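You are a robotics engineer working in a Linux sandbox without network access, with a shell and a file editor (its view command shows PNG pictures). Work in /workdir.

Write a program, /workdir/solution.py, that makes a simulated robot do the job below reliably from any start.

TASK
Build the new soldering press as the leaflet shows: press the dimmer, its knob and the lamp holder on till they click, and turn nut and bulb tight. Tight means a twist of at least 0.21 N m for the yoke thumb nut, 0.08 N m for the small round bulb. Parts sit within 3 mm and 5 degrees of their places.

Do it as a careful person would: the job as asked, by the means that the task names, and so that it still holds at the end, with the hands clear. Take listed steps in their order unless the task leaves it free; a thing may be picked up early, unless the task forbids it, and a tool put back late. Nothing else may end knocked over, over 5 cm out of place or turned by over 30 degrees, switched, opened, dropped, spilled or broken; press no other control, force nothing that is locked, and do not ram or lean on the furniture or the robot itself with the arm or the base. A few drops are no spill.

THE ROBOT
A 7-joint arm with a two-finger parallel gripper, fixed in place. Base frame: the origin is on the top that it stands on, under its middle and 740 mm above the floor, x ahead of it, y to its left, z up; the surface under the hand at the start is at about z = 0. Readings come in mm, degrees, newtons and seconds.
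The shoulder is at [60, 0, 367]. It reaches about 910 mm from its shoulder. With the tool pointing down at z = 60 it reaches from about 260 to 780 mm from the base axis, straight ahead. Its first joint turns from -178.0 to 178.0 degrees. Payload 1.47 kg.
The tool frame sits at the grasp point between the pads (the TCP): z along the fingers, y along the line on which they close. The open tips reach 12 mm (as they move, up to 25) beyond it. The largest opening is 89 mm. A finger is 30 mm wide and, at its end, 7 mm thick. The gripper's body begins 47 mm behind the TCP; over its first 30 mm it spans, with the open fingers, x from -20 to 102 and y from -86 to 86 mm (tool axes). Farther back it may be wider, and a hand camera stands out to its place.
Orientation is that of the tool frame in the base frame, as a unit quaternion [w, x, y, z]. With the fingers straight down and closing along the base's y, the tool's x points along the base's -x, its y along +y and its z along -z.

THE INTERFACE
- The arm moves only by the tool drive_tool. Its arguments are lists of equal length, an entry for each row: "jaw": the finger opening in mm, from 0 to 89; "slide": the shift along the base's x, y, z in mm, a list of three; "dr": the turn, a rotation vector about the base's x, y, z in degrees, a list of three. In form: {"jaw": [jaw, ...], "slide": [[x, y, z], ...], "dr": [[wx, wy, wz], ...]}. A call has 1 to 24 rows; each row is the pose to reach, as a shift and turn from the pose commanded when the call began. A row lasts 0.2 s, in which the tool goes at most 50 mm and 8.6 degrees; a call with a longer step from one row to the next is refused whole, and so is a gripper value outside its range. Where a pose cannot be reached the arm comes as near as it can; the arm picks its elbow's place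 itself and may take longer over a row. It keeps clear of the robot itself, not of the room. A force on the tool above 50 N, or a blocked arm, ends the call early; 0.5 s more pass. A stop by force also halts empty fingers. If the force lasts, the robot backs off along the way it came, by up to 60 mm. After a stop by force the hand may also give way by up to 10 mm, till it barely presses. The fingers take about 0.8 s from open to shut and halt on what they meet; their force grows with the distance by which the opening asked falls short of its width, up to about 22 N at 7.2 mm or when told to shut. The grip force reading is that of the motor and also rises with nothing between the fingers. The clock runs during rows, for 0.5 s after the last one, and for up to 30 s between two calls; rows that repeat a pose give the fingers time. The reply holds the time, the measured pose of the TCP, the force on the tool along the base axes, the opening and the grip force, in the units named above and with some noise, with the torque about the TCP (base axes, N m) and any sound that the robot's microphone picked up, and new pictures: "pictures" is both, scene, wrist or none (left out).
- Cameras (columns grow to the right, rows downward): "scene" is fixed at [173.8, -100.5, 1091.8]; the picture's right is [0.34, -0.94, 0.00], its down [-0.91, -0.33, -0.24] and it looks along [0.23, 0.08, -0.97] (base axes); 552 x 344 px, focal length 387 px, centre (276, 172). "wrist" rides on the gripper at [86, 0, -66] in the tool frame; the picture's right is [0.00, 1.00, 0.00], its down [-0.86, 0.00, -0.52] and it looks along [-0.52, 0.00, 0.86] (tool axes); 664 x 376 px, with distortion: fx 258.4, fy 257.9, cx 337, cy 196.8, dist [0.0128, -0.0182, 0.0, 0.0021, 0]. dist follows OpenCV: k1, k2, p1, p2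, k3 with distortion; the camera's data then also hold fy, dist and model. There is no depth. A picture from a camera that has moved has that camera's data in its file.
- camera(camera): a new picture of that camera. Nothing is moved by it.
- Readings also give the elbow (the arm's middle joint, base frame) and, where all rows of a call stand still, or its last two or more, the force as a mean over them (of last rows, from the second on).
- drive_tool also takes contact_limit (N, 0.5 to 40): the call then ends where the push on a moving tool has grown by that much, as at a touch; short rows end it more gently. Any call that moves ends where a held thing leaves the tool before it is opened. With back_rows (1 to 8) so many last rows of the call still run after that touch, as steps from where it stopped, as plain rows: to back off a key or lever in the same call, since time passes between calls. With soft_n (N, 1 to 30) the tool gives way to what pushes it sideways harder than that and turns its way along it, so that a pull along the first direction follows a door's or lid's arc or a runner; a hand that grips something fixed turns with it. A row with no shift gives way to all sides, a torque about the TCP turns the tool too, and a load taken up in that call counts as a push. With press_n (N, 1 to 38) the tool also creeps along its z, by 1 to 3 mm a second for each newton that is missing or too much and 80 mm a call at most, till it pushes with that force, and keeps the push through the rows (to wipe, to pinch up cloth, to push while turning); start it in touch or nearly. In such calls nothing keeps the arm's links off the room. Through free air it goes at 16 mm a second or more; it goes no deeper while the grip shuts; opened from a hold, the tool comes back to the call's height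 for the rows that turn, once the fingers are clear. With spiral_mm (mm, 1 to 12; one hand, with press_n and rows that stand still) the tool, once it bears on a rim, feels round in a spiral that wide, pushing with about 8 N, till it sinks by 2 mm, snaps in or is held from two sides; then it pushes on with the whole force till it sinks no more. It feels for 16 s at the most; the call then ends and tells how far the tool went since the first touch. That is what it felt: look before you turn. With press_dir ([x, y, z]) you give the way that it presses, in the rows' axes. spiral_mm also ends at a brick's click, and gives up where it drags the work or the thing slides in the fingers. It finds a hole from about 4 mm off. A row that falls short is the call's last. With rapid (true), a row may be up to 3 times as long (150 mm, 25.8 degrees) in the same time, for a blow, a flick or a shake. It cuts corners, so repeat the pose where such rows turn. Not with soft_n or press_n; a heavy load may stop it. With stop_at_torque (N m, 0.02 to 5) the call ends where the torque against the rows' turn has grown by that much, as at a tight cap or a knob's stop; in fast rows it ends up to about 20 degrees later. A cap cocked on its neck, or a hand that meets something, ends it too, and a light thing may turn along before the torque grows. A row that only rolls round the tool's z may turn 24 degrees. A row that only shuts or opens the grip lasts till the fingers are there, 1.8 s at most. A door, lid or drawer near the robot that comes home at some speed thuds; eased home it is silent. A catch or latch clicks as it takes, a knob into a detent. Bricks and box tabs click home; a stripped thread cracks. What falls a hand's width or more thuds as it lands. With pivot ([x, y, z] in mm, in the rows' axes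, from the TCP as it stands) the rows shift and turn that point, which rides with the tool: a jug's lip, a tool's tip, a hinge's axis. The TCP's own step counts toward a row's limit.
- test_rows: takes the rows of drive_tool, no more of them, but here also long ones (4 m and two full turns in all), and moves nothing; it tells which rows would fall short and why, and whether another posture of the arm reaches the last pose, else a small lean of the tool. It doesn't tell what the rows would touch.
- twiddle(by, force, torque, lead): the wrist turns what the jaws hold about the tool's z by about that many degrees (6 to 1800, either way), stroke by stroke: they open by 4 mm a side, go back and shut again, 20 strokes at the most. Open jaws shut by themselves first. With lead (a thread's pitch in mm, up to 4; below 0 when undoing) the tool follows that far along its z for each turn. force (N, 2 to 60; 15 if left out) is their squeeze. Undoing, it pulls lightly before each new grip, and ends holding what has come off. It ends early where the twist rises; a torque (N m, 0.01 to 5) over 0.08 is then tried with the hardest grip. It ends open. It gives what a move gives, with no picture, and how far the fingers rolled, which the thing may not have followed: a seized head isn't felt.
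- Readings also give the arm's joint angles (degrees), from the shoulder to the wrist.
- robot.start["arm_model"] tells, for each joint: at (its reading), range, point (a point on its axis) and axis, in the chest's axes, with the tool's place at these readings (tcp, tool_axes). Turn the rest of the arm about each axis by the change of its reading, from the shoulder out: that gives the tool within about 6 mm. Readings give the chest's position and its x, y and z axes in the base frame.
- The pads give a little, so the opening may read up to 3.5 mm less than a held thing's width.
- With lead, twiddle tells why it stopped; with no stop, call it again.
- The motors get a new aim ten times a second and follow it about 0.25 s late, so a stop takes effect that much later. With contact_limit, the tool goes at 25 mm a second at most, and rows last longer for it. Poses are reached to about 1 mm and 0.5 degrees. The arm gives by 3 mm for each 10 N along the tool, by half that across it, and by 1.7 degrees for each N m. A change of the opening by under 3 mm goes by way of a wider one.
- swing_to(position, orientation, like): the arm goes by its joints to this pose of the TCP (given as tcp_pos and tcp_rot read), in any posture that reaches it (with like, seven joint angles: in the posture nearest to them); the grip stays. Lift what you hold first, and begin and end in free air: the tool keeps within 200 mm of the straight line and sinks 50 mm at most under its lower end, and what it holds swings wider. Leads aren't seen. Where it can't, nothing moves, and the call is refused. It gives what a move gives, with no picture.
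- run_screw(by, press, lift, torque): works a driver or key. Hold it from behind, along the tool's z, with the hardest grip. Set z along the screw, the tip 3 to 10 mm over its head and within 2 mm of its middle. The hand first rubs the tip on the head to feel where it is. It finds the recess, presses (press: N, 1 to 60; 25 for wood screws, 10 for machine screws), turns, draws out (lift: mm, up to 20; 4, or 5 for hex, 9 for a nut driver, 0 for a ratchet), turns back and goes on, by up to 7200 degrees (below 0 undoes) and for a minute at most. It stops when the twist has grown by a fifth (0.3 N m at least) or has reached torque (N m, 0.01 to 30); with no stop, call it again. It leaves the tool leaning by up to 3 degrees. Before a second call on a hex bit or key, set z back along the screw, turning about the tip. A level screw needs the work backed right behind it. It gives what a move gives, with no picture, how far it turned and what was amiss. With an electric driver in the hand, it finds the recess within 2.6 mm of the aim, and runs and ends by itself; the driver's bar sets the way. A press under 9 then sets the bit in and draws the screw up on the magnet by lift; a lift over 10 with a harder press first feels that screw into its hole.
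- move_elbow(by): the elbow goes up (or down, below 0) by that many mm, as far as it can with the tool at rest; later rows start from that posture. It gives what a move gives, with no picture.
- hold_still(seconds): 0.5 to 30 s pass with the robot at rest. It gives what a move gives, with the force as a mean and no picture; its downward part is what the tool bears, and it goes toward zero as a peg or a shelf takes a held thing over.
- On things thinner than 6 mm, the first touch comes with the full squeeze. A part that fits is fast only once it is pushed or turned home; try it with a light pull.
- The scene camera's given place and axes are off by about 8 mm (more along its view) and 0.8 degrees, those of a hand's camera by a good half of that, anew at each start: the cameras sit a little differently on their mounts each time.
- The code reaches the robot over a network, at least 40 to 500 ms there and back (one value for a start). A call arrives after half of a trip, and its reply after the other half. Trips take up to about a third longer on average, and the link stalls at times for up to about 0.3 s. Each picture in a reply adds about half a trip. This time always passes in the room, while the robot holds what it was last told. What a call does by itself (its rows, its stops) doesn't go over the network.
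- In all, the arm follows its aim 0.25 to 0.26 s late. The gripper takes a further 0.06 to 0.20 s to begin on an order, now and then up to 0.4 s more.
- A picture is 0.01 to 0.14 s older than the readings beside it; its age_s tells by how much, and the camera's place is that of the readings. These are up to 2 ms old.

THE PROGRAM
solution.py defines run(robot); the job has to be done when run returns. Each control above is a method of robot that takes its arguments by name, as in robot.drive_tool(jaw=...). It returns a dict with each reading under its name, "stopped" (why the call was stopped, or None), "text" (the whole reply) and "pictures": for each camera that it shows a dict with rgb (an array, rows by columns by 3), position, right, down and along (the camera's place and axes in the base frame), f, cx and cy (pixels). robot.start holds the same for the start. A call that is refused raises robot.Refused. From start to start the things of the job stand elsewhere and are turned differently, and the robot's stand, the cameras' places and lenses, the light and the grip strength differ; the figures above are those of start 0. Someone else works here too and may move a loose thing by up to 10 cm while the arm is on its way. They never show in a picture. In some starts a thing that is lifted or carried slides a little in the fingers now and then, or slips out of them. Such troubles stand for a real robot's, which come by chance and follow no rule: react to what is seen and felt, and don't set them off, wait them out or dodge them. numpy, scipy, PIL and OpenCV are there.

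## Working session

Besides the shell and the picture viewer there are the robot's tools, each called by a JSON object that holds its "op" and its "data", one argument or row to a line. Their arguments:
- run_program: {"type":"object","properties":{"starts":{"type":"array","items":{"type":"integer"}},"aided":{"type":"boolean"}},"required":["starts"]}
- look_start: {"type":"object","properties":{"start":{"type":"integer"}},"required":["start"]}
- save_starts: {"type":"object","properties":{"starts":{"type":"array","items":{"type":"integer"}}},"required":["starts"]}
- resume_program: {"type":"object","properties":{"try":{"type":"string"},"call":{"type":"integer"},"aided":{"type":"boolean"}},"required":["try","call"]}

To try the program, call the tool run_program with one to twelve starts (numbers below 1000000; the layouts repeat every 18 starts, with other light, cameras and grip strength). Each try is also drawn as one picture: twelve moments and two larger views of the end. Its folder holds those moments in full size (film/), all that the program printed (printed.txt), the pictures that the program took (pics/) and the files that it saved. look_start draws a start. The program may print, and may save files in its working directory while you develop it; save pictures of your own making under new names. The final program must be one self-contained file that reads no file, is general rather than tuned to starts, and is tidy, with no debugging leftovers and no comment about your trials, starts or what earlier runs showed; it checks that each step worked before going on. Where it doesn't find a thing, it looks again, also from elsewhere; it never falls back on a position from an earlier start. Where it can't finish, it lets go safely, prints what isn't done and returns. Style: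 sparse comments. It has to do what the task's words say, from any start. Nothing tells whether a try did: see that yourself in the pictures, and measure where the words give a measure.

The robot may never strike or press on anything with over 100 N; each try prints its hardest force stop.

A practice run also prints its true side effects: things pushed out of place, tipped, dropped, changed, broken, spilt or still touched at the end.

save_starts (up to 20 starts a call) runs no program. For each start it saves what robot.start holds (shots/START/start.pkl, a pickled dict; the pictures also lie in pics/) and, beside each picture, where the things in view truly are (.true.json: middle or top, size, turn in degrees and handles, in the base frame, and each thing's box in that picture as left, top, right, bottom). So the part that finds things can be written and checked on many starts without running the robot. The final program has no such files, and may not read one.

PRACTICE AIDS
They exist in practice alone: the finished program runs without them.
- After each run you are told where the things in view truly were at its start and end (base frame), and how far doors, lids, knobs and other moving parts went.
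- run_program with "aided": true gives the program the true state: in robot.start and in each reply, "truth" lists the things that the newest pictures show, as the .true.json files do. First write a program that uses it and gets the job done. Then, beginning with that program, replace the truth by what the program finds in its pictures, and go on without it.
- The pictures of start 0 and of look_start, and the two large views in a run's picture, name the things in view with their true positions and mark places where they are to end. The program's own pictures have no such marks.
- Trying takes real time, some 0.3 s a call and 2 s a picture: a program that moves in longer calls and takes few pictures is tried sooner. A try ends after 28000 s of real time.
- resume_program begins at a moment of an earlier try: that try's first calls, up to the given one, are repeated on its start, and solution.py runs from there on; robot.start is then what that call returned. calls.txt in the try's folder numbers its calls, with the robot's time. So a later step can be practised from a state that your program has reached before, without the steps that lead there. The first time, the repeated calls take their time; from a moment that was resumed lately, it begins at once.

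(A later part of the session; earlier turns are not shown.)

```bash
cd /workdir; cat src/10_geometry.py src/20_shapes.py src/30_parts.py
```

```text
"""Builds the soldering press. Lengths are in mm, angles in degrees, poses are 4 x 4 matrices."""
from collections import namedtuple
from contextlib import suppress
from functools import cached_property
from itertools import groupby, product

import cv2
import numpy as np
from scipy.spatial.transform import Rotation

X, Y, Z = np.eye(3)


def unit(v):
    v = np.asarray(v, float)
    return v / np.maximum(np.linalg.norm(v, axis=-1, keepdims=True), 1e-9)


def shift(*v):
    T = np.eye(4)
    T[:3, 3] = np.ravel(v)
    return T


def turn(axis, angle=1.0):
    T = np.eye(4)
    T[:3, :3] = cv2.Rodrigues(np.radians(np.asarray(axis, float) * angle))[0]
    return T


def frame(x, y, z, origin=(0, 0, 0)):
    T = shift(origin)
    T[:3, :3] = np.array([x, y, z]).T
    return T


def inv(T):
    out = np.eye(4)
    out[:3, :3] = T[:3, :3].T
    out[:3, 3] = -T[:3, :3].T @ T[:3, 3]
    return out


def apply(T, points):
    return np.asarray(points, float) @ T[:3, :3].T + T[:3, 3]


def rotvec(T):
    return Rotation.from_matrix(T[..., :3, :3]).as_rotvec(degrees=True)


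def about(point, T):
    return shift(point) @ T @ shift(-np.asarray(point, float))


def gap(A, B):
    """Distance and angle between two poses."""
    return np.linalg.norm(A[:3, 3] - B[:3, 3]), np.linalg.norm(rotvec(A @ inv(B)))


def blend(A, B, share):
    T = turn(rotvec(B @ inv(A)), share) @ A
    T[:3, 3] = A[:3, 3] + share * (B[:3, 3] - A[:3, 3])
    return T


def line(A, B, step=20.0, angle=5.0):
    d, a = gap(A, B)
    n = max(1, int(np.ceil(max(d / step, a / angle))))
    return [blend(A, B, (i + 1) / n) for i in range(n)]


def angle_between(a, b):
    return np.degrees(np.arccos(np.clip(unit(a) @ unit(b), -1, 1)))


def swing_onto(a, b):
    """The least turn that takes direction a to direction b."""
    axis = np.cross(a, b)
    if np.linalg.norm(axis) < 1e-9:
        axis = np.cross(a, X if abs(a[0]) < 0.9 else Y)
    return turn(unit(axis), angle_between(a, b))


def heading(T):
    return np.degrees(np.arctan2(T[1, 0], T[0, 0]))


def compass(angle):
    return np.array([np.cos(np.radians(angle)), np.sin(np.radians(angle)), 0.0])


# ---------------------------------------------------------------- shapes

CORNERS = np.array([(x, y, z) for x in (-1, 1) for y in (-1, 1) for z in (-1, 1)])


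def block(x, y, z):
    low, high = np.array([x, y, z], float).T
    return shift((low + high) / 2), (high - low) / 2, False


def post(r, z, x=0.0, y=0.0):
    return shift(x, y, sum(z) / 2), np.array([r, r, (z[1] - z[0]) / 2]), True


def moved(T, blocks, grow=0.0):
    return [(T @ B, half + grow, is_round) for B, half, is_round in blocks]


class Shape:
    """Edges and outlines to look for in pictures, and the blocks that make up the body."""

    def __init__(self, pitch=2.5, cover=1.0):
        self.pitch = pitch
        self.cover = cover  # the share of its outline that an open coil fills
        self.creases = np.zeros((0, 12))  # point, direction, normals of the two faces
        self.flanks = np.zeros((0, 6))  # axis x, y, height, radius, normal's radial and axial part
        self.domes = []
        self.blocks = []
        self.holes = []
        self.coats = {}

    def steps(self, length, least=1):
        n = max(least, int(length / self.pitch + 0.37))
        return (np.arange(n)[:, None] + 0.5) / n

    def crease(self, *columns):
        self.creases = np.vstack([self.creases, np.hstack(np.broadcast_arrays(*columns))])

    def edge(self, a, b, one, other):
        a, b = np.array(a, float), np.array(b, float)
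        self.crease(a + self.steps(np.linalg.norm(b - a)) * (b - a), unit(b - a), one, other)

    def ring(self, r, z, x=0.0, y=0.0, one=(0, 1), other=(0, 1)):
        a = 2 * np.pi * self.steps(2 * np.pi * r, 12)
        out = np.cos(a) * X + np.sin(a) * Y
        self.crease(r * out + (x, y, z), np.cross(Z, out), one[0] * out + one[1] * Z, other[0] * out + other[1] * Z)
        return self

    def bore(self, r, z, x=0.0, y=0.0, ends=(0, 1)):
        self.holes.append(post(r, z, x, y))
        for end in ends:
            self.ring(r, z[end], x, y, (0, 2 * end - 1), (0, 2 * end - 1))
        return self

    def paint(self, colour):
        """Gives this colour to the blocks that have none yet."""
        for i in range(len(self.blocks)):
            self.coats.setdefault(i, colour)
        return self

    @cached_property
    def bounds(self):
        points = np.vstack([self.creases[:, :3]] + [apply(T, CORNERS * half) for T, half, _ in self.blocks])
        return np.array([points.min(0), points.max(0)])

    @property
    def middle(self):
        return self.bounds.mean(0)

    @cached_property
    def balls(self):
        """Spheres that roughly fill the body."""
        found = []
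        for T, half, is_round in self.blocks:
            r = half[0] if is_round and half[2] > half[0] else min(half.min(), 8)
            axes = [np.linspace(r - h, h - r, int(np.ceil(2 * (h - r) / max(r, 6))) + 1) for h in half]
            p = np.stack(np.meshgrid(*axes), -1).reshape(-1, 3)
            if is_round:
                p[:, :2] *= np.minimum(1, (half[0] - r) / (np.hypot(p[:, :1], p[:, 1:2]) + 1e-9))
            found.append(np.column_stack([apply(T, p), np.full(len(p), r)]))
        return np.vstack(found)

    @cached_property
    def spots(self):
        """Points on the painted faces: place, normal, colour."""
        rng, found = np.random.default_rng(0), [np.zeros((0, 9))]
        for i, colour in self.coats.items():
            T, half, is_round = self.blocks[i]
            areas = np.array([half[1] * half[2], half[0] * half[2], half[0] * half[1]])
            n = int(8 * areas.sum() / self.pitch ** 2 / 3) + 1
            normal = np.eye(3)[rng.choice(3, n, p=areas / areas.sum())] * rng.choice((-1, 1), (n, 1))
            p = np.where(normal, normal * half, rng.uniform(-1, 1, (n, 3)) * np.maximum(half - 1.5, 0))
            if is_round:
                out, side = unit(rng.normal(size=(n, 3)) * (1, 1, 0)), normal[:, 2:] == 0
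                p = out * np.where(side, half[0], (half[0] - 1.5) * np.sqrt(rng.random((n, 1)))) + p * Z
                normal = np.where(side, out, normal)
            p = apply(T, p)
            others = self.blocks[:i] + self.blocks[i + 1:] + self.holes
            free = clearance(np.column_stack([p + normal, np.zeros(n)])[:, None], others) > 0.9
            found.append(np.hstack([p, normal @ T[:3, :3].T, np.tile(colour, (n, 1))])[free])
        return np.vstack(found)

    def prism(self, corners, z, foot=True):
        corners = np.column_stack([corners, np.zeros(len(corners))])
        sides = unit(np.cross(np.roll(corners, -1, 0) - corners, Z))
        for i, a in enumerate(corners):
            b = corners[(i + 1) % len(corners)]
            self.edge(a + z[1] * Z, b + z[1] * Z, sides[i], Z)
            if foot:
                self.edge(a + z[0] * Z, b + z[0] * Z, sides[i], -Z)
                self.edge(a + z[0] * Z, a + z[1] * Z, sides[i], sides[i - 1])
        return self

    def box(self, x, y, z, foot=True):
        self.blocks.append(block(x, y, z))
        return self.prism([(x[0], y[0]), (x[1], y[0]), (x[1], y[1]), (x[0], y[1])], z, foot)

    def tee(self, half_bar, half_depth, half_stem, stem_end, height):
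        a, b, c = half_bar, half_depth, half_stem
        side = np.sign(stem_end)
        corners = side * np.array([(-a, -b), (a, -b), (a, b), (c, b), (c, abs(stem_end)), (-c, abs(stem_end)),
                                   (-c, b), (-a, b)])
        self.blocks += [block((-a, a), (-b, b), (0, height)), block((-c, c), sorted((0, stem_end)), (0, height))]
        return self.prism(corners, (0, height))

    def lathe(self, profile, x=0.0, y=0.0, rims=None):
        """A round body from (radius, height) pairs, bottom to top. Its sharp bends, or those named, are edges."""
        p = np.array([(0, profile[0][1])] + list(profile) + [(0, profile[-1][1])], float)
        along = np.diff(p, axis=0)
        normal = unit(along[:, ::-1] * (1, -1))
        for i in range(len(along)):
            if (i and normal[i] @ normal[i - 1] < 0.8) if rims is None else i in rims:
                self.ring(p[i, 0], p[i, 1], x, y, normal[i - 1], normal[i])
            if along[i, 1] > 0:
                spots = p[i] + self.steps(np.linalg.norm(along[i])) * along[i]
                self.flanks = np.vstack([self.flanks] + [(x, y, z, r, *normal[i]) for r, z in spots])
                self.blocks.append(post(min(p[i:i + 2, 0]), p[i:i + 2, 1], x, y))
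        return self

    def dome(self, r, z, lowest):
        self.domes.append((r, z, lowest))
        self.blocks += [post(0.8 * r, (z - 0.6 * r, z + 0.6 * r)), post(0.98 * r, (z - 0.2 * r, z + 0.2 * r))]
        return self

    def add(self, other, T):
        creases = np.hstack([apply(T, other.creases[:, :3])] +
                            [other.creases[:, k:k + 3] @ T[:3, :3].T for k in (3, 6, 9)])
        self.creases = np.vstack([self.creases, creases])
        self.flanks = np.vstack([self.flanks, np.hstack([apply(T, other.flanks[:, :3]), other.flanks[:, 3:]])])
        self.blocks += moved(T, other.blocks)
        return self

    def contour(self, eye):
        """Points on the edges, the directions across them, and which face the eye."""
        c = self.creases
        sight = unit(eye - c[:, :3])
        facing = np.column_stack([(c[:, 6:9] * sight).sum(1), (c[:, 9:] * sight).sum(1)])
        points, across = [c[:, :3]], [unit(np.cross(c[:, 3:6], sight))]
        shown = [(facing.max(1) > 0.08) & (np.abs((c[:, 3:6] * sight).sum(1)) < 0.95)]
        f = self.flanks
        d = eye - f[:, :3]
        cos = (f[:, 3] - f[:, 5] * d[:, 2] / f[:, 4]) / np.maximum(np.hypot(d[:, 0], d[:, 1]), 1e-6)
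        for side in (-1, 1):
            a = (np.arctan2(d[:, 1], d[:, 0]) + side * np.arccos(np.clip(cos, -1, 1)))[:, None]
            out = np.cos(a) * X + np.sin(a) * Y
            points.append(f[:, :3] + f[:, 3:4] * out)
            across.append(f[:, 4:5] * out + f[:, 5:] * Z)
            shown.append((np.abs(cos) < 0.95) & (np.abs(unit(d)[:, 2]) < 0.975))
        for r, z, lowest in self.domes:
            d = eye - z * Z
            lean = r / np.linalg.norm(d)
            a = 2 * np.pi * self.steps(2 * np.pi * r)
            out = apply(swing_onto(Z, d), np.sqrt(1 - lean ** 2) * (np.cos(a) * X + np.sin(a) * Y) + lean * Z)
            points.append(z * Z + r * out)
            across.append(out)
            shown.append(points[-1][:, 2] > lowest)
        return np.vstack(points), np.vstack(across), np.concatenate(shown)


def hidden(points, eye, blocks):
    """Which points have a block between them and the eye."""
    if not blocks or not len(points):
        return np.zeros(len(points), bool)
    T, half, is_round = (np.array(column) for column in zip(*blocks))
    middle = points.mean(0)
    sight = unit(eye - middle)
    offset = T[:, :3, 3] - middle
    off_line = np.linalg.norm(offset - np.maximum(offset @ sight, 0)[:, None] * sight, axis=1)
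    near = off_line < np.linalg.norm(half, axis=1) + np.linalg.norm(points - middle, axis=1).max()
    T, half, is_round = T[near], half[near][:, None], is_round[near]
    p = (points - T[:, None, :3, 3]) @ T[:, :3, :3]
    d = (eye - T[:, None, :3, 3]) @ T[:, :3, :3] - p + 1e-7
    a, b = (-half - p) / d, (half - p) / d
    enter, leave = np.minimum(a, b).max(2), np.maximum(a, b).min(2)
    p, d, r = p[is_round, :, :2], d[is_round, :, :2], half[is_round, :, 0]
    dd, pd = (d * d).sum(2), (p * d).sum(2)
    root = np.sqrt(np.maximum(pd * pd - dd * ((p * p).sum(2) - r * r), 0))
    enter[is_round] = np.maximum(enter[is_round], (-pd - root) / dd)
    leave[is_round] = np.minimum(leave[is_round], (-pd + root) / dd)
    return (np.maximum(enter, 0) + 1e-4 < np.minimum(leave, 1)).any(0)


# ---------------------------------------------------------------- the kit

YELLOW, STEEL, ALLOY, BRASS = (210, 170, 90), (100, 98, 95), (190, 188, 180), (165, 132, 50)
BRICK, RED, ORANGE, BROWN = (159, 84, 59), (188, 58, 50), (225, 143, 40), (85, 58, 48)
CREAM, WHITE, GREEN, PINE = (225, 214, 193), (226, 219, 206), (85, 154, 97), (215, 165, 107)
BLUED = (50, 54, 68)
PLATE = 20.4


class Thing:
    """Something on the bench. Its place is kept in the frame of what carries it."""

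    def __init__(self, name, shape):
        self.name, self.shape = name, shape
        self.parent = self.local = None

    @property
    def pose(self):
        return self.local if self.parent is None else self.parent.pose @ self.local

    @pose.setter
    def pose(self, T):
        self.put(T, self.parent)

    def put(self, T, parent=None):
        self.parent, self.local = parent, T if parent is None else inv(parent.pose) @ T

    @property
    def middle(self):
        return apply(self.pose, self.shape.middle)

    @property
    def blocks(self):
        return [] if self.local is None else moved(self.pose, self.shape.blocks)


class Part(Thing):
    """turns: how many ways round it looks the same, 0 if it is round. lies: the tilts it can come to rest in.

    grips: closing axis, width, middle and half size of the faces that the pads may touch.
    """

    def __init__(self, name, shape, turns, lies, grips):
        super().__init__(name, shape)
        self.turns, self.grips = turns, grips
        self.spins = np.array([turn(Z, a) for a in range(0, 360, 360 // (turns or 24))])
        self.rests = [self.resting(axis, angle) for axis, angle in [(X, 0)] + lies]
        self.score, self.lost_at = 0.0, None

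    def resting(self, axis, angle):
        T = turn(axis, angle)
        heights = list(apply(T, self.shape.creases[:, :3])[:, 2]) + [T[2, 2] * z - r for r, z, _ in self.shape.domes]
        return shift(*-apply(T, self.shape.middle)[:2], -min(heights)) @ T

    def levelled(self, T):
        """The pose without the slight tilt of a fit; a round part that lies has its x level."""
        z = T[:3, 2]
        if z[2] > 0.995 and self.shape.bounds[1, 2] < 100:
            return about(apply(T, self.shape.middle), swing_onto(z, Z)) @ T
        if not self.turns and abs(z[2]) < 0.995:
            x = unit(np.cross(Z, z))
            return frame(x, np.cross(z, x), z, T[:3, 3])
        return T

    def yaws(self, rest, step):
        upright = abs(rest[2, 2]) > 0.999
        return [0] if upright and not self.turns else np.arange(0, 360 / (self.turns if upright else 1), step)


def base_shape():
    s = Shape(3).box((-110, 110), (-75, 75), (0, PLATE), foot=False).paint(YELLOW)
    for x in (-42, 42):
        s.lathe([(16.7, PLATE), (16.7, 23.5), (10.6, 23.5), (10.6, 56)], x, 12).bore(5.7, (20, 56), x, 12, [1])
    for x, y, a, b, top in ((0, -36, 20.5, 15.5, 27.5), (-80, -34, 15.5, 27.5, 26.3)):
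        corners = np.array([(-1, -1), (1, -1), (1, 1), (-1, 1)])
        s.prism(corners * (a + 3, b + 3) + (x, y), (PLATE, top)).prism(corners[::-1] * (a, b) + (x, y), (PLATE, top))
        for k in (-1, 1):
            s.blocks += [block(sorted((x + k * a, x + k * (a + 3))), (y - b - 3, y + b + 3), (20, top)),
                         block((x - a, x + a), sorted((y + k * b, y + k * (b + 3))), (20, top))]
    s.lathe([(18.6, PLATE), (18.6, 31.6)], 82, -36).bore(8.4, (20, 31.6), 82, -36, [1])
    return s.box((-24.7, 24.7), (43.3, 70.7), (PLATE, 200)).lathe([(3.8, 200), (3.8, 230)], 0, 57)


def stand_shape():
    return Shape(3).box((-52, 52), (-130, 130), (0, 30)).lathe([(12, 30), (12, 130)], 0, 100)


def rack_shape():
    return Shape(3).box((-27, 27), (-100, 100), (0, 28)).ring(12.3, 28, 0, -70).ring(8.3, 28).ring(13.3, 28, 0, 70)


def leaflet_shape():
    s, normal = Shape(6), unit((0, -268, 145))
    corners = np.array([(-210.5, 0, 0), (210.5, 0, 0), (210.5, 145, 268), (-210.5, 145, 268)])
    for a, b in zip(corners, np.roll(corners, -1, 0)):
        s.edge(a, b, normal, normal)
    s.blocks = (moved(turn(X, 61.6), [block((-210, 210), (2, 305), (-8, -0.5))])
                + moved(shift(0, 192, 0) @ turn(X, 105), [block((-210, 210), (0, 230), (0, 40))])
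                + [block((-210, 210), (8, 192), (0, 3))])
    return s


def kit():
    anvil = Shape(2).box((-19.6, 19.6), (-14.6, 14.6), (0, 30)).paint(STEEL)
    nest = Shape(2).box((-20, -6.5), (-13, 13), (0, 12)).box((6.5, 20), (-13, 13), (0, 12))
    nest.blocks.append(block((-20, 20), (-13, 13), (0, 9.7)))
    carriage = Shape(3).tee(58, 14, 22, -70, 34).bore(12.3, (0, 34), 0, -48).paint(PINE)
    yoke = Shape(3).tee(56, 13, 16, 60, 12).bore(4.6, (0, 12), 0, 45).paint(ALLOY)
    for k in (-1, 1):
        anvil.lathe([(2.5, 30), (2.5, 36), (1.3, 38)], 14 * k)
        nest.bore(2.8, (0, 12), 14 * k).paint(BRICK)
        nest.edge((-6.5, 13 * k, 9.7), (6.5, 13 * k, 9.7), k * Y, Z)
        nest.edge((-6.5, 13 * k, 0), (6.5, 13 * k, 0), k * Y, -Z)
        carriage.bore(6.3, (0, 34), 42 * k)
        yoke.bore(4.5, (0, 12), 42 * k)
    dimmer = Shape(2).box((-15, 15), (-27, 27), (0, 20)).paint(CREAM)
    dimmer.box((-10.7, 10.7), (14.5, 24.6), (20, 27.7)).paint(GREEN).lathe([(3, 20), (3, 32)], 0, -11)
    knob = Shape(2).lathe([(11, 0), (11, 16.6), (9.4, 18)]).bore(3.2, (0, 12), ends=[0]).paint(RED)
    holder = Shape(2).lathe([(7, 0), (7, 10.4)]).paint(BRASS)
    holder.lathe([(17.5, 10.4), (17.5, 42)]).bore(13.4, (20, 42), ends=[1]).paint(BROWN)
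    bulb = Shape(2).lathe([(10, 0), (12.5, 6), (12.5, 19), (14.6, 21), (16.2, 26), (17.4, 32), (19.5, 38)], rims=[1])
    bulb.dome(22.3, 51.3, 38).paint(WHITE)
    rod = Shape(3).lathe([(6, 0), (6, 180), (4, 180), (4, 193), (2, 197)])
    spacer = Shape(2).lathe([(10.4, 0), (10.4, 26)]).bore(6.5, (0, 26)).paint(WHITE)
    spring = Shape(2, 0.75).lathe([(8.6, 1.2), (8.6, 39.2)]).paint(BLUED)
    nut = Shape(2).lathe([(8, 0), (8, 5), (14.8, 5), (14.8, 16)]).bore(4.4, (0, 16)).paint(BRASS)
    guard = Shape(2).lathe([(11.7, 0), (11.7, 21), (20, 21), (20, 32)]).bore(8.5, (0, 32)).paint(ORANGE)
    iron = Shape(3).lathe([(8, 0), (8, 94), (13, 94), (13, 155), (10.5, 194), (6.5, 194), (6.5, 204)])

    def barrel(width, low, high):
        return [(X, width, (0, 0, (low + high) / 2), (0, 0, (high - low) / 2))]

    def brick(x, y, z):
        return [(X, x, (0, 0, z / 2), (0, y / 2, z / 2)), (Y, y, (0, 0, z / 2), (x / 2, 0, z / 2))]

    def tee(stem, bar, middle, reach, z):
        return [(X, stem, (0, middle, z / 2), (0, reach, z / 2))] + [
            (Y, bar, (x, 0, z / 2), (16, 0, z / 2)) for x in (-40, 40)]

    side, over = (X, 90), (X, 180)
    parts = [Part('anvil', anvil, 2, [side, (Y, 90), (X, 152)], brick(40, 30, 30)),
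             Part('nest', nest, 2, [side, (Y, 90), over], brick(40, 26, 12)),
             Part('dimmer', dimmer, 1, [(Y, 90), (Y, -90), side, (X, -90), (Y, 146), (Y, -146)], brick(30, 54, 20)),
             Part('knob', knob, 0, [side, over], barrel(22, 0, 16.6)),
             Part('holder', holder, 0, [side, over, (X, 45)], barrel(36, 11, 42)),
             Part('bulb', bulb, 0, [(X, 78)], barrel(44.6, 51.3, 51.3)),
             Part('carriage', carriage, 1, [(X, -90)], tee(44, 28, -42, 27, 34)),
             Part('yoke', yoke, 1, [side], tee(32, 26, 37, 23, 12)),
             Part('nut', nut, 0, [side], barrel(29.8, 5, 16)),
             Part('guard', guard, 0, [(X, 69), side, over], barrel(40, 21, 32)),
             Part('iron', iron, 0, [side], barrel(26, 100, 160))]
    for k in ('left', 'right'):
        parts += [Part(k + ' rod', rod, 0, [side], barrel(12, 90, 180)),
                  Part(k + ' spacer', spacer, 0, [side], barrel(20.8, 0, 26)),
                  Part(k + ' spring', spring, 0, [side], barrel(19, 0, 40))]
    return {part.name: part for part in parts}


STAND_PLACES = {'left rod': (-28, 25, 4), 'right rod': (28, 25, 4), 'left spring': (-28, -40, 30),
                'right spring': (28, -40, 30), 'left spacer': (-28, -100, 30), 'right spacer': (28, -100, 30),
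                'iron': (0, 100, 36)}
RACK_PLACES = {'guard': (0, -70, 8), 'holder': (0, 0, 17.6), 'bulb': (0, 70, 8)}


class Step:
    """The part's seat on what carries it, and the heights over the seat at which it can meet a rim.

    A thread has its pitch, the height at which the part is let go onto it, and the torque to reach.
    """

    def __init__(self, part, parent, seat, rims, click=False, slides=False, thread=None):
        self.part, self.parent, self.seat, self.rims = part, parent, shift(seat), rims
        self.click, self.slides, self.thread = click, slides, thread


STEPS = {step.part: step for step in [
    Step('anvil', 'base', (0, -36, PLATE), [7]),
    Step('nest', 'anvil', (0, 0, 30), [8]),
    Step('dimmer', 'base', (-80, -34, PLATE), [6], click=True),
    Step('knob', 'dimmer', (0, -11, 20), [12], click=True),
    Step('holder', 'base', (82, -36, 21.2), [10.4], click=True),
    Step('bulb', 'holder', (0, 0, 21), [21], thread=(3.6, 12, 0.115)),
    Step('left rod', 'base', (-42, 12, PLATE), [35.6]),
    Step('right rod', 'base', (42, 12, PLATE), [35.6]),
    Step('left spacer', 'left rod', (0, 0, 35.6), [161.4, 144.4], slides=True),
    Step('right spacer', 'right rod', (0, 0, 35.6), [161.4, 144.4], slides=True),
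    Step('left spring', 'left rod', (0, 0, 61.6), [135.4, 118.4], slides=True),
    Step('right spring', 'right rod', (0, 0, 61.6), [135.4, 118.4], slides=True),
    Step('carriage', 'base', (0, 12, 122), [95.4, 78.4]),
    Step('yoke', 'base', (0, 12, 200), [30, 17.4]),
    Step('nut', 'base', (0, 57, 212), [18], thread=(1.25, 6, 0.26)),
    Step('guard', 'carriage', (0, -48, 13), [21]),
    Step('iron', 'guard', (0, 0, -62), [94])]}
```

```bash
cd /workdir; cat src/40_kinematics.py src/45_fitting.py src/47_search.py
```

```text
# ---------------------------------------------------------------- the arm's shape

SHOULDER = np.array([60.0, 0, 367])
LINKS = {2: (52.5, 0, 293), 3: (-77.5, 0, 342.5), 5: (-76, 0, 246.8)}
JOINT_LOW = np.array([-170, -110, -170, 32, -170, -88, -168.0])
JOINT_HIGH = np.array([170, 112, 170, 176, 170, 170, 168.0])
ROBOT = [block((-140, 140), (-132, 220), (66, 102)), post(115, (0, 70)), post(70, (100, 430), 60, 0),
         post(45, (100, 1400), -102, 170)]
CAMERA = frame(Y, unit([-0.856, 0, -0.517]), unit([-0.517, 0, 0.856]), (86.4, 0, -66.2))


def chain(q):
    """Joint frames, joint places and tool poses for rows of joint angles."""
    q = np.radians(np.atleast_2d(q))
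    n = len(q)
    R, p = np.tile(np.eye(3), (n, 1, 1)), np.tile(SHOULDER, (n, 1))
    frames, places = [], []
    for i in range(7):
        a, b = (2, 0) if i % 2 else (0, 1)
        c, s = np.cos(q[:, i, None]), np.sin(q[:, i, None])
        R, old = R.copy(), R
        R[:, :, a] = c * old[:, :, a] + s * old[:, :, b]
        R[:, :, b] = c * old[:, :, b] - s * old[:, :, a]
        frames.append(R)
        places.append(p)
        if i in LINKS:
            p = p + R @ np.array(LINKS[i], float)
    tool = np.tile(np.eye(4), (n, 1, 1))
    tool[:, :3, :3], tool[:, :3, 3] = R * [-1, -1, 1], p
    return frames, places, tool


def first_guess(T):
    z = T[:, :3, 2]
    w = T[:, :3, 3] - 246.8 * z - SHOULDER
    out = unit(w * [1, 1, 0])
    side = np.cross(Z, out)
    x6 = unit(np.cross(side, z))
    w = w + 76 * x6
    a, b = 297.7, 351.2
    d = np.clip(np.linalg.norm(w, axis=1), 100, 640)
    bend = np.arccos((d * d - a * a - b * b) / (2 * a * b))
    lean = np.arctan2((w * out).sum(1), w[:, 2]) - np.arctan2(b * np.sin(bend), a + b * np.cos(bend))
    q = np.zeros((len(T), 7))
    q[:, 0] = np.degrees(np.arctan2(out[:, 1], out[:, 0]))
    q[:, 1] = np.degrees(lean) - 10.2
    q[:, 3] = np.degrees(bend) + 22.9
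    q[:, 5] = np.degrees(np.arctan2((z * out).sum(1), z[:, 2])) % 360 - q[:, 1] - q[:, 3]
    x7 = -T[:, :3, 0]
    q[:, 6] = np.degrees(np.arctan2((x7 * np.cross(z, x6)).sum(1), (x7 * x6).sum(1)))
    return q


def solve(T, seed=None, rounds=16):
    """Joint angles with the elbow up for each pose, and how much room is left to the joints' limits."""
    T = np.asarray(T).reshape(-1, 4, 4)
    q = first_guess(T) if seed is None else np.broadcast_to(seed, (len(T), 7)).copy()
    for k in range(rounds + 1):
        frames, places, tool = chain(q)
        e = np.hstack([(T[:, :3, 3] - tool[:, :3, 3]) / 300,
                       0.5 * np.cross(tool[:, :3, :3], T[:, :3, :3], axis=1).sum(2)])
        if k == rounds:
            break
        axes = np.stack([R[:, :, 1 if i % 2 else 2] for i, R in enumerate(frames)], 1)
        arms = tool[:, None, :3, 3] - np.stack(places, 1)
        J = np.concatenate([np.cross(axes, arms) / 300, axes], 2)
        pull = -np.radians(q) * [0, 0, 0.4, 0, 0.12, 0, 0] * (k < rounds - 4)
        rest = e - np.einsum('nij,ni->nj', J, pull)
        step = pull + (J @ np.linalg.solve(J.transpose(0, 2, 1) @ J + 4e-4 * np.eye(6), rest[..., None]))[..., 0]
        q = q + np.degrees(step) / np.maximum(1, np.abs(step).max(1, keepdims=True) / 0.4)
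    room = np.minimum(q - JOINT_LOW, JOINT_HIGH - q).min(1)
    facing = (tool[:, :3, :3] * T[:, :3, :3]).sum((1, 2)) > 2.9
    return q, np.where((np.abs(e).max(1) < 0.004) & facing, room, -99.0)


def tip_reach(opening):
    return np.interp(opening, [0, 10, 20, 35, 50, 70, 89], [24.8, 25.3, 25.3, 24.7, 22.9, 18.8, 12.4])


def balls(xs, ys, zs, r):
    return [(x, y, z, r) for x in xs for y in ys for z in zs]


def hand_balls(opening):
    """Spheres that fill the fingers and the hand, in tool axes."""
    y, z = opening / 2, tip_reach(opening)
    finger = (balls((-12, -6, 0, 6, 12), [y + 3.5], (z - 3.2, z - 9, z - 15), 3.7)
              + balls((-15, 15), (y + 1, y + 6), [z - 0.5], 0.5)
              + balls((-10, 0, 10), [y + 6.5], (z - 22, z - 30, z - 38), 7)
              + balls((-7, 7), [y + 13], [z - 50], 11)
              + balls((-4, 4), [y + 21], [z - 67], 13)
              + balls([0], [np.interp(opening, [0, 89], [43, 74])], [np.interp(opening, [0, 89], [-58, -80])], 14))
    finger = np.array(finger)
    body = (balls((-10, 10), (-36, -18, 0, 18, 36), [-61], 15)
            + balls([0], (-24, 0, 24), [-84], 28) + balls([0], (-18, 18), [-115], 34)
            + balls([0], [0], (-150, -180), 46) + balls([0], (-42, 42), [-172], 14)
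            + balls([-44], (-8, 8), (-95, -112, -130), 15)
            + [(90, 0, -78, 23), (66, 0, -104, 11), (48, 0, -118, 12)])
    return np.vstack([finger, finger * [1, -1, 1, 1], body])


def arm_balls(q):
    """Spheres along the forearm and the wrist, for rows of joint angles."""
    frames, places, _ = chain(q)
    spots = [(3, (0, 0, 0), 62), (3, (-60, 0, 50), 56), (3, (-77, 0, 110), 52), (3, (-77, 0, 160), 52),
             (4, (0, 0, -130), 58), (4, (0, 0, -70), 66), (4, (0, 45, 0), 46), (4, (0, -45, 0), 46),
             (5, (0, 0, 0), 50), (5, (-76, 0, 0), 50), (5, (-76, 0, 45), 46), (5, (-38, 0, 20), 48)]
    return np.stack([np.column_stack([places[j] + frames[j] @ np.array(p, float), np.full(len(places[j]), r)])
                     for j, p, r in spots], 1)


def placed(T, spheres):
    """The spheres as seen from outside, for each of the poses."""
    T = np.asarray(T).reshape(-1, 4, 4)
    centres = spheres[:, :3] @ T[:, :3, :3].transpose(0, 2, 1) + T[:, None, :3, 3]
    return np.concatenate([centres, np.broadcast_to(spheres[:, 3:], centres.shape[:2] + (1,))], 2)


def clearance(spheres, blocks):
    """Least distance of each set of spheres from the blocks: (pose, half sizes, round or not)."""
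    best = np.full(len(spheres), 60.0)
    if not len(spheres):
        return best
    flat = spheres.reshape(-1, 4).astype(np.float32)
    owner = np.repeat(np.arange(len(spheres)), spheres.shape[1])
    low, high = (flat[:, :3] - flat[:, 3:] - 25).T.copy(), (flat[:, :3] + flat[:, 3:] + 25).T.copy()
    for T, half, is_round in blocks:
        span = np.abs(T[:3, :3]) @ half
        a, b = T[:3, 3] - span, T[:3, 3] + span
        near = np.flatnonzero((low[2] < b[2]) & (low[0] < b[0]) & (high[0] > a[0])
                              & (low[1] < b[1]) & (high[1] > a[1]))
        if not len(near):
            continue
        d = np.abs((flat[near, :3] - T[:3, 3]) @ T[:3, :3])
        d = np.column_stack([np.hypot(d[:, 0], d[:, 1]), d[:, 2]]) - half[1:] if is_round else d - half
        dist = np.linalg.norm(np.maximum(d, 0), axis=1) + np.minimum(d.max(1), 0) - flat[near, 3]
        np.minimum.at(best, owner[near], dist)
    return best


def camera_pose(target, direction, distance, roll=0.0):
    """Tool pose whose camera sees the target in the middle; at roll 0 the picture's top is away from the robot."""
    along = unit(direction)
    out = unit((np.asarray(target) - SHOULDER) * [1, 1, 0])
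    right = unit(np.cross(along, apply(turn(Z, roll), out)))
    return frame(right, np.cross(along, right), along, target - distance * along) @ inv(CAMERA)


# ---------------------------------------------------------------- fitting shapes to pictures

def finger_blocks(opening):
    y, z = opening / 2, tip_reach(opening)
    one = [((-16.5, 16.5), (y - 0.6, y + 8), (z - 18, z + 1.2)), ((-17, 17), (y - 0.6, y + 15), (z - 45, z - 15)),
           ((-20, 20), (y - 1, y + 26), (z - 60, z - 38)), ((-20, 20), (y - 6, y + 44), (z - 100, z - 54))]
    return [block(x, sorted(side * np.array(ys)), zs) for x, ys, zs in one for side in (-1, 1)]


def likeness(rgb, colour):
    """How well pixels match a colour, from 0 to 1, whatever the shade or the glare."""
    def hue(c):
        r, g, b = np.moveaxis(np.log(c + 25), -1, 0)
        return (r - g) / 0.085, (b - g) / 0.13, (r + g) / 0.6

    seen = hue(np.asarray(rgb, np.float32))
    misses = [sum((a - b) ** 2 for a, b in zip(seen, hue(np.hypot(colour, glare, dtype=np.float32))))
              for glare in (0, 45, 75)]
    return np.exp(-0.5 * np.min(misses, 0))


class Lens:
    """Corrections to a camera's given place and to its colours."""

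    def __init__(self):
        self.mount, self.drift, self.gain = np.eye(4), np.eye(4), np.ones(3, np.float32)
        self.pairs = [np.eye(3, 7)]

    def compare(self, place, tool):
        """Learns how far, along the base's axes, the given places lie off those that the arm's readings imply."""
        self.pairs.append(np.column_stack([tool[:3, :3], np.eye(3), place - (tool @ CAMERA)[:3, 3]]))
        rows = np.vstack(self.pairs)
        self.drift = shift(-np.linalg.lstsq(rows[:, :6], rows[:, 6], rcond=None)[0][3:])


class View:
    def __init__(self, picture, lens, tool=None, opening=89.0):
        self.rgb = picture['rgb']
        self.given = frame(picture['right'], picture['down'], picture['along'], picture['position'])
        self.lens = lens
        self.focus = np.array([picture['f'], picture.get('fy', picture['f'])])
        self.centre = np.array([picture['cx'], picture['cy']]) - 0.5
        self.dist = picture.get('dist', np.zeros(5))
        self.size = np.array(self.rgb.shape[1::-1])
        self.tool = tool
        self.fingers = [] if tool is None else moved(tool, finger_blocks(opening))
        self.tone = cv2.GaussianBlur(np.sqrt(self.rgb.astype(np.float32) + 6) * 16, (0, 0), 0.6)

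    @property
    def camera(self):
        return self.lens.drift @ self.given @ self.lens.mount

    @property
    def eye(self):
        return self.camera[:3, 3]

    def project(self, points):
        p = apply(inv(self.camera), points)
        depth = np.maximum(p[..., 2], 1)
        x, y = np.clip(p[..., 0] / depth, -2, 2), np.clip(p[..., 1] / depth, -2, 2)
        k1, k2, p1, p2, k3 = self.dist
        r2 = x * x + y * y
        s = np.minimum(r2, 2.6)
        g = 1 + s * (k1 + s * (k2 + s * k3))
        bent = np.stack([x * g + 2 * p1 * x * y + p2 * (r2 + 2 * x * x),
                         y * g + 2 * p2 * x * y + p1 * (r2 + 2 * y * y)], -1)
        return self.centre + self.focus * bent

    def inside(self, pixels, margin=3):
        return ((pixels > margin) & (pixels < self.size - 1 - margin)).all(-1)

    def sample(self, image, pixels):
        return cv2.remap(image, pixels.astype(np.float32), None, cv2.INTER_LINEAR, borderMode=cv2.BORDER_REPLICATE)

    def on_plane(self, pixels, height):
        flat = (np.asarray(pixels, float) - self.centre) / self.focus
        rays = np.concatenate([flat, np.ones(flat.shape[:-1] + (1,))], -1) @ self.camera[:3, :3].T
        return self.eye + rays * (height - self.eye[2]) / np.minimum(rays[..., 2:], -1e-3)

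    def open_sight(self, screens):
        """1 where neither the fingers nor the screens are in the picture."""
        mask = np.ones(self.rgb.shape[:2], np.float32)
        for T, half, _ in self.fingers + list(screens):
            corners = apply(T, CORNERS * half)
            ahead = apply(inv(self.camera), corners)[:, 2] > 5
            if ahead.sum() > 2:
                cv2.fillConvexPoly(mask, cv2.convexHull(self.project(corners[ahead]).astype(np.int32)), 0)
        return mask

    def visible(self, shape, T, screens=()):
        points, across, shown = shape.contour(apply(inv(T), self.eye))
        points, across = apply(T, points), across @ T[:3, :3].T
        shown &= self.inside(self.project(points))
        own = moved(T, shape.blocks, -0.25)
        shown[shown] = ~hidden(points[shown], self.eye, own + self.fingers + list(screens))
        return points[shown], across[shown], shown

    def colours(self, shape, T, screens=()):
        """The colours seen on the shape's upward faces, and those it is painted with."""
        points, normals = apply(T, shape.spots[:, :3]), shape.spots[:, 3:6] @ T[:3, :3].T
        shown = (normals[:, 2] > (0.5 if shape.cover == 1 else -1)) & ((normals * unit(self.eye - points)).sum(1) > 0.35)
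        shown &= self.inside(self.project(points))
        shown[shown] = ~hidden((points + normals)[shown], self.eye,
                               moved(T, shape.blocks) + self.fingers + list(screens))
        columns, rows = np.round(self.project(points[shown])).astype(int).T
        return self.rgb[rows, columns] * self.lens.gain, shape.spots[shown, 6:]

    def edges_near(self, points, across, reach):
        """Offsets (px) and strengths of the edges found across each point, and how the offset moves with it."""
        pixels = self.project(points)
        slope = np.stack([self.project(points + 0.1 * e) - pixels for e in np.eye(3)], 2) * 10
        along = unit(np.einsum('nij,nj->ni', slope, np.cross(across, unit(self.eye - points))))
        normal = along[:, ::-1] * (1, -1)
        offsets = np.arange(-reach - 1.5, reach + 1.6, 0.5)
        track = pixels[:, None] + offsets[:, None] * normal[:, None]
        left, middle, right = (self.sample(self.tone, track + s * along[:, None]) for s in (-1.2, 0, 1.2))
        mean = (left + middle + right) / 3
        step = np.linalg.norm(mean[:, 2:] - mean[:, :-2], axis=2)
        sideways = np.linalg.norm(left - right, axis=2)[:, 1:-1] / 2.4
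        a, b, c = step[:, :-2], step[:, 1:-1], step[:, 2:]
        peak = (b >= a) & (b > c)
        where = offsets[2:-2] + 0.25 * (a - c) / np.minimum(a - 2 * b + c, -1e-6) * peak
        clean = np.maximum(b - 2 * sideways[:, 1:-1], 0)
        strength = peak * clean ** 2 / (clean ** 2 + 25) * (0.5 + 0.5 * b / (step.max(1, keepdims=True) + 1e-6))
        return where, strength, np.einsum('ni,nij->nj', normal, slope)


def pulls(where, strength, offset, width):
    """Each point's distance to its likeliest edge, and the trust in it."""
    miss = where - offset[:, None]
    weight = strength * np.exp(-0.5 * (miss / width) ** 2)
    total = weight.sum(1)
    return (weight * miss).sum(1) / (total + 1e-9), weight.max(1) * np.minimum(total / (total + 0.02), 1)


class Fit:
    def __init__(self, pose, support, count, spread):
        self.pose, self.support, self.count, self.spread = pose, support, count, spread


def fit(shape, start, views, slack, screens=(), axes=np.eye(4), pivot=None, widths=(4, 2, 1, 0.6)):
    """The pose near the start at which the shape's edges lie on the pictures' edges.

    slack holds the expected errors of the start: three shifts and three turns along the given axes.
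    """
    pivot = apply(start, shape.creases[:, :3].mean(0)) if pivot is None else pivot
    basis = np.kron(np.eye(2), axes[:3, :3]) * np.multiply(slack, [1, 1, 1] + [np.pi / 180] * 3)
    x, T = np.zeros(6), start
    for width in widths:
        rows, found = [], []
        for view in views:
            points, across, _ = view.visible(shape, T, screens)
            if len(points) > 3:
                where, strength, slope = view.edges_near(points, across, np.ceil(2.2 * width))
                rows.append(np.hstack([slope, np.cross(points - pivot - basis[:3] @ x, slope)]) @ basis)
                found.append((where, strength))
        if not rows:
            return Fit(start, 0.0, 0, np.array(slack, float))
        J, dx = np.vstack(rows), np.zeros(6)
        where, strength = (np.vstack(column) for column in zip(*found))
        for _ in range(6):
            miss, trust = pulls(where, strength, J @ dx, width)
            W = J.T * trust / (0.6 + 0.35 * width) ** 2
            H = W @ J + np.eye(6)
            dx = dx + np.linalg.solve(H, W @ miss - x - dx)
        x = x + dx
        twist = basis @ x
        T = shift(twist[:3]) @ about(pivot, turn(np.degrees(twist[3:]))) @ start
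    trust = pulls(where, strength, J @ dx, 0.8)[1]
    return Fit(T, trust.mean(), len(trust), np.sqrt(np.diag(np.linalg.inv(H))) * slack)


def colour_match(shape, T, views, screens=()):
    seen, painted = (np.vstack(column) for column in zip(*(view.colours(shape, T, screens) for view in views)))
    coats = [(painted == colour).all(1) for colour in np.unique(painted, axis=0)]
    shares = [likeness(seen[coat], painted[coat][0]).mean() for coat in coats]
    trust = min(1, len(seen) / 10)
    return trust * np.average(shares, weights=np.sqrt(np.sum(coats, 1))) + 0.5 * (1 - trust) if coats else 0.5


def calibrate(things, views, lens, widths):
    """Fits the camera's mount together with the places of things that stand on the bench."""
    poses = [T for _, T in things]
    slack = np.array([5, 5, 10, 0.015, 0.015, 0.015] + [30, 30, 0.5, 0.2] * len(things))
    x = np.zeros(len(slack))
    for width in widths:
        rows, found = [], []
        for view in views:
            for k, ((shape, _), T) in enumerate(zip(things, poses)):
                others = sum((moved(P, s.blocks) for (s, _), P in zip(things, poses) if P is not T), [])
                points, across, _ = view.visible(shape, T, others)
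                if len(points) > 3:
                    where, strength, slope = view.edges_near(points, across, np.ceil(2.2 * width))
                    R = view.camera[:3, :3]
                    J = np.zeros((len(points), len(slack)))
                    J[:, :6] = -np.hstack([slope @ R, np.cross(points - view.eye, slope) @ R])
                    J[:, 6 + 4 * k:10 + 4 * k] = np.column_stack([slope, np.cross(points - T[:3, 3], slope)[:, 2]])
                    rows.append(J * slack)
                    found.append((where, strength))
        J, dx = np.vstack(rows), np.zeros(len(slack))
        where, strength = (np.vstack(column) for column in zip(*found))
        for _ in range(6):
            miss, trust = pulls(where, strength, J @ dx, width)
            W = J.T * trust / (0.6 + 0.35 * width) ** 2
            dx = dx + np.linalg.solve(W @ J + np.eye(len(slack)), W @ miss - x - dx)
        x, step = x + dx, dx * slack
        lens.mount = lens.mount @ shift(step[:3]) @ turn(np.degrees(step[3:6]))
        poses = [shift(s[:3]) @ T @ turn(Z, np.degrees(s[3])) for s, T in zip(step[6:].reshape(-1, 4), poses)]
    return poses, pulls(where, strength, J @ dx, 0.8)[1].mean()


# ---------------------------------------------------------------- searching the bench

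def thinned(rows, count):
    return rows[np.linspace(0, len(rows) - 1, min(len(rows), count)).astype(int)]


class Chart:
    """The edges and colours that several views show, laid flat at any height over a stretch of the bench."""
    MARGIN = 70

    def __init__(self, views, T, half, cell=2.0, screens=(), rise=4.0):
        self.views, self.T, self.step = views, T, np.array([cell, cell, rise])
        xs, ys = (np.arange(-h, h + 0.1, cell) for h in half)
        self.grid = np.stack(np.broadcast_arrays(xs, ys[:, None], 0.0), -1)
        self.images = [np.dstack([cv2.GaussianBlur(view.tone, (0, 0), 0.4 * cell * view.focus[0] / view.eye[2]),
                                  view.open_sight(screens)]) for view in views]
        self.maps = {}

    def lay(self, level):
        points = apply(self.T, self.grid + level * self.step * Z).astype(np.float32)
        sums, total = np.zeros(points.shape[:2] + (5,), np.float32), 1e-4
        for view, image in zip(self.views, self.images):
            flat = cv2.remap(image, view.project(points).astype(np.float32), None, cv2.INTER_LINEAR)
            sight = view.eye.astype(np.float32) - points
            weight = cv2.erode(flat[..., 3], None) * (sight[..., 2] ** 2 / (sight * sight).sum(2)) ** 2
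            gx, gy = (cv2.Sobel(flat[..., :3], -1, i, 1 - i, scale=1 / 8) for i in (1, 0))
            a, b = (gx * gx - gy * gy).sum(2), 2 * (gx * gy).sum(2)
            size = np.hypot(a, b) + 40
            rgb = np.maximum((flat[..., :3] / 16) ** 2 - 6, 0) * view.lens.gain
            sums += np.dstack([a / size, b / size, rgb]) * weight[..., None]
            total = total + weight
        self.maps[level, 'rgb'] = sums[..., 2:] / total[..., None]
        for k in (0, 1):
            self.maps[level, k] = np.pad(sums[..., k] / (total + 0.15), self.MARGIN)

    def map(self, level, key):
        """Edges by twice their bearing (key 0 and 1), or the likeness to a colour."""
        if (level, 'rgb') not in self.maps:
            self.lay(level)
        if (level, key) not in self.maps:
            self.maps[level, key] = np.pad(likeness(self.maps[level, 'rgb'], key), self.MARGIN)
        return self.maps[level, key]

    def search(self, shape, rest, yaws, count=4, apart=12.0):
        """The poses in which the shape, seen from above, fits best."""
        h, w = self.grid.shape[:2]
        best, which = np.full((h, w), -1, np.float32), np.zeros((h, w))
        eye = apply(inv(rest), 1e5 * Z)
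        points, across, shown = shape.contour(eye)
        shown[shown] = ~hidden(points[shown], eye, moved(np.eye(4), shape.blocks, -0.25))
        edges = thinned(np.hstack([points, across])[shown], 120)
        spots = shape.spots[shape.spots[:, 3:6] @ rest[2, :3] > 0.5]
        spots = thinned(spots[~hidden(spots[:, :3] + spots[:, 3:6], eye, shape.blocks)], 24)
        for yaw in yaws:
            T = turn(Z, yaw) @ rest
            normals = edges[:, 3:] @ T[:3, :3].T
            twice = 2 * np.arctan2(normals[:, 1], normals[:, 0])
            keys = [0] * len(edges) + [1] * len(edges) + [tuple(colour) for colour in spots[:, 6:]]
            shares = np.concatenate([np.cos(twice) / len(edges), np.sin(twice) / len(edges),
                                     np.full(len(spots), 0.5 / max(len(spots), 1))])
            cells = np.round(apply(T, np.vstack([edges[:, :3], edges[:, :3], spots[:, :3]])) / self.step).astype(int)
            score = np.zeros((h, w), np.float32)
            for (i, j, level), key, share in zip(cells + (self.MARGIN, self.MARGIN, 0), keys, shares):
                cv2.scaleAdd(self.map(level, key)[j:j + h, i:i + w], share, score, score)
            which[score > best] = yaw
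            np.maximum(best, score, best)
        found = []
        for _ in range(count):
            j, i = np.unravel_index(best.argmax(), best.shape)
            found.append((best[j, i], self.T @ shift(self.grid[j, i]) @ turn(Z, which[j, i]) @ rest))
            cv2.circle(best, (int(i), int(j)), int(apart / self.step[0]), -1, -1)
        return found
```

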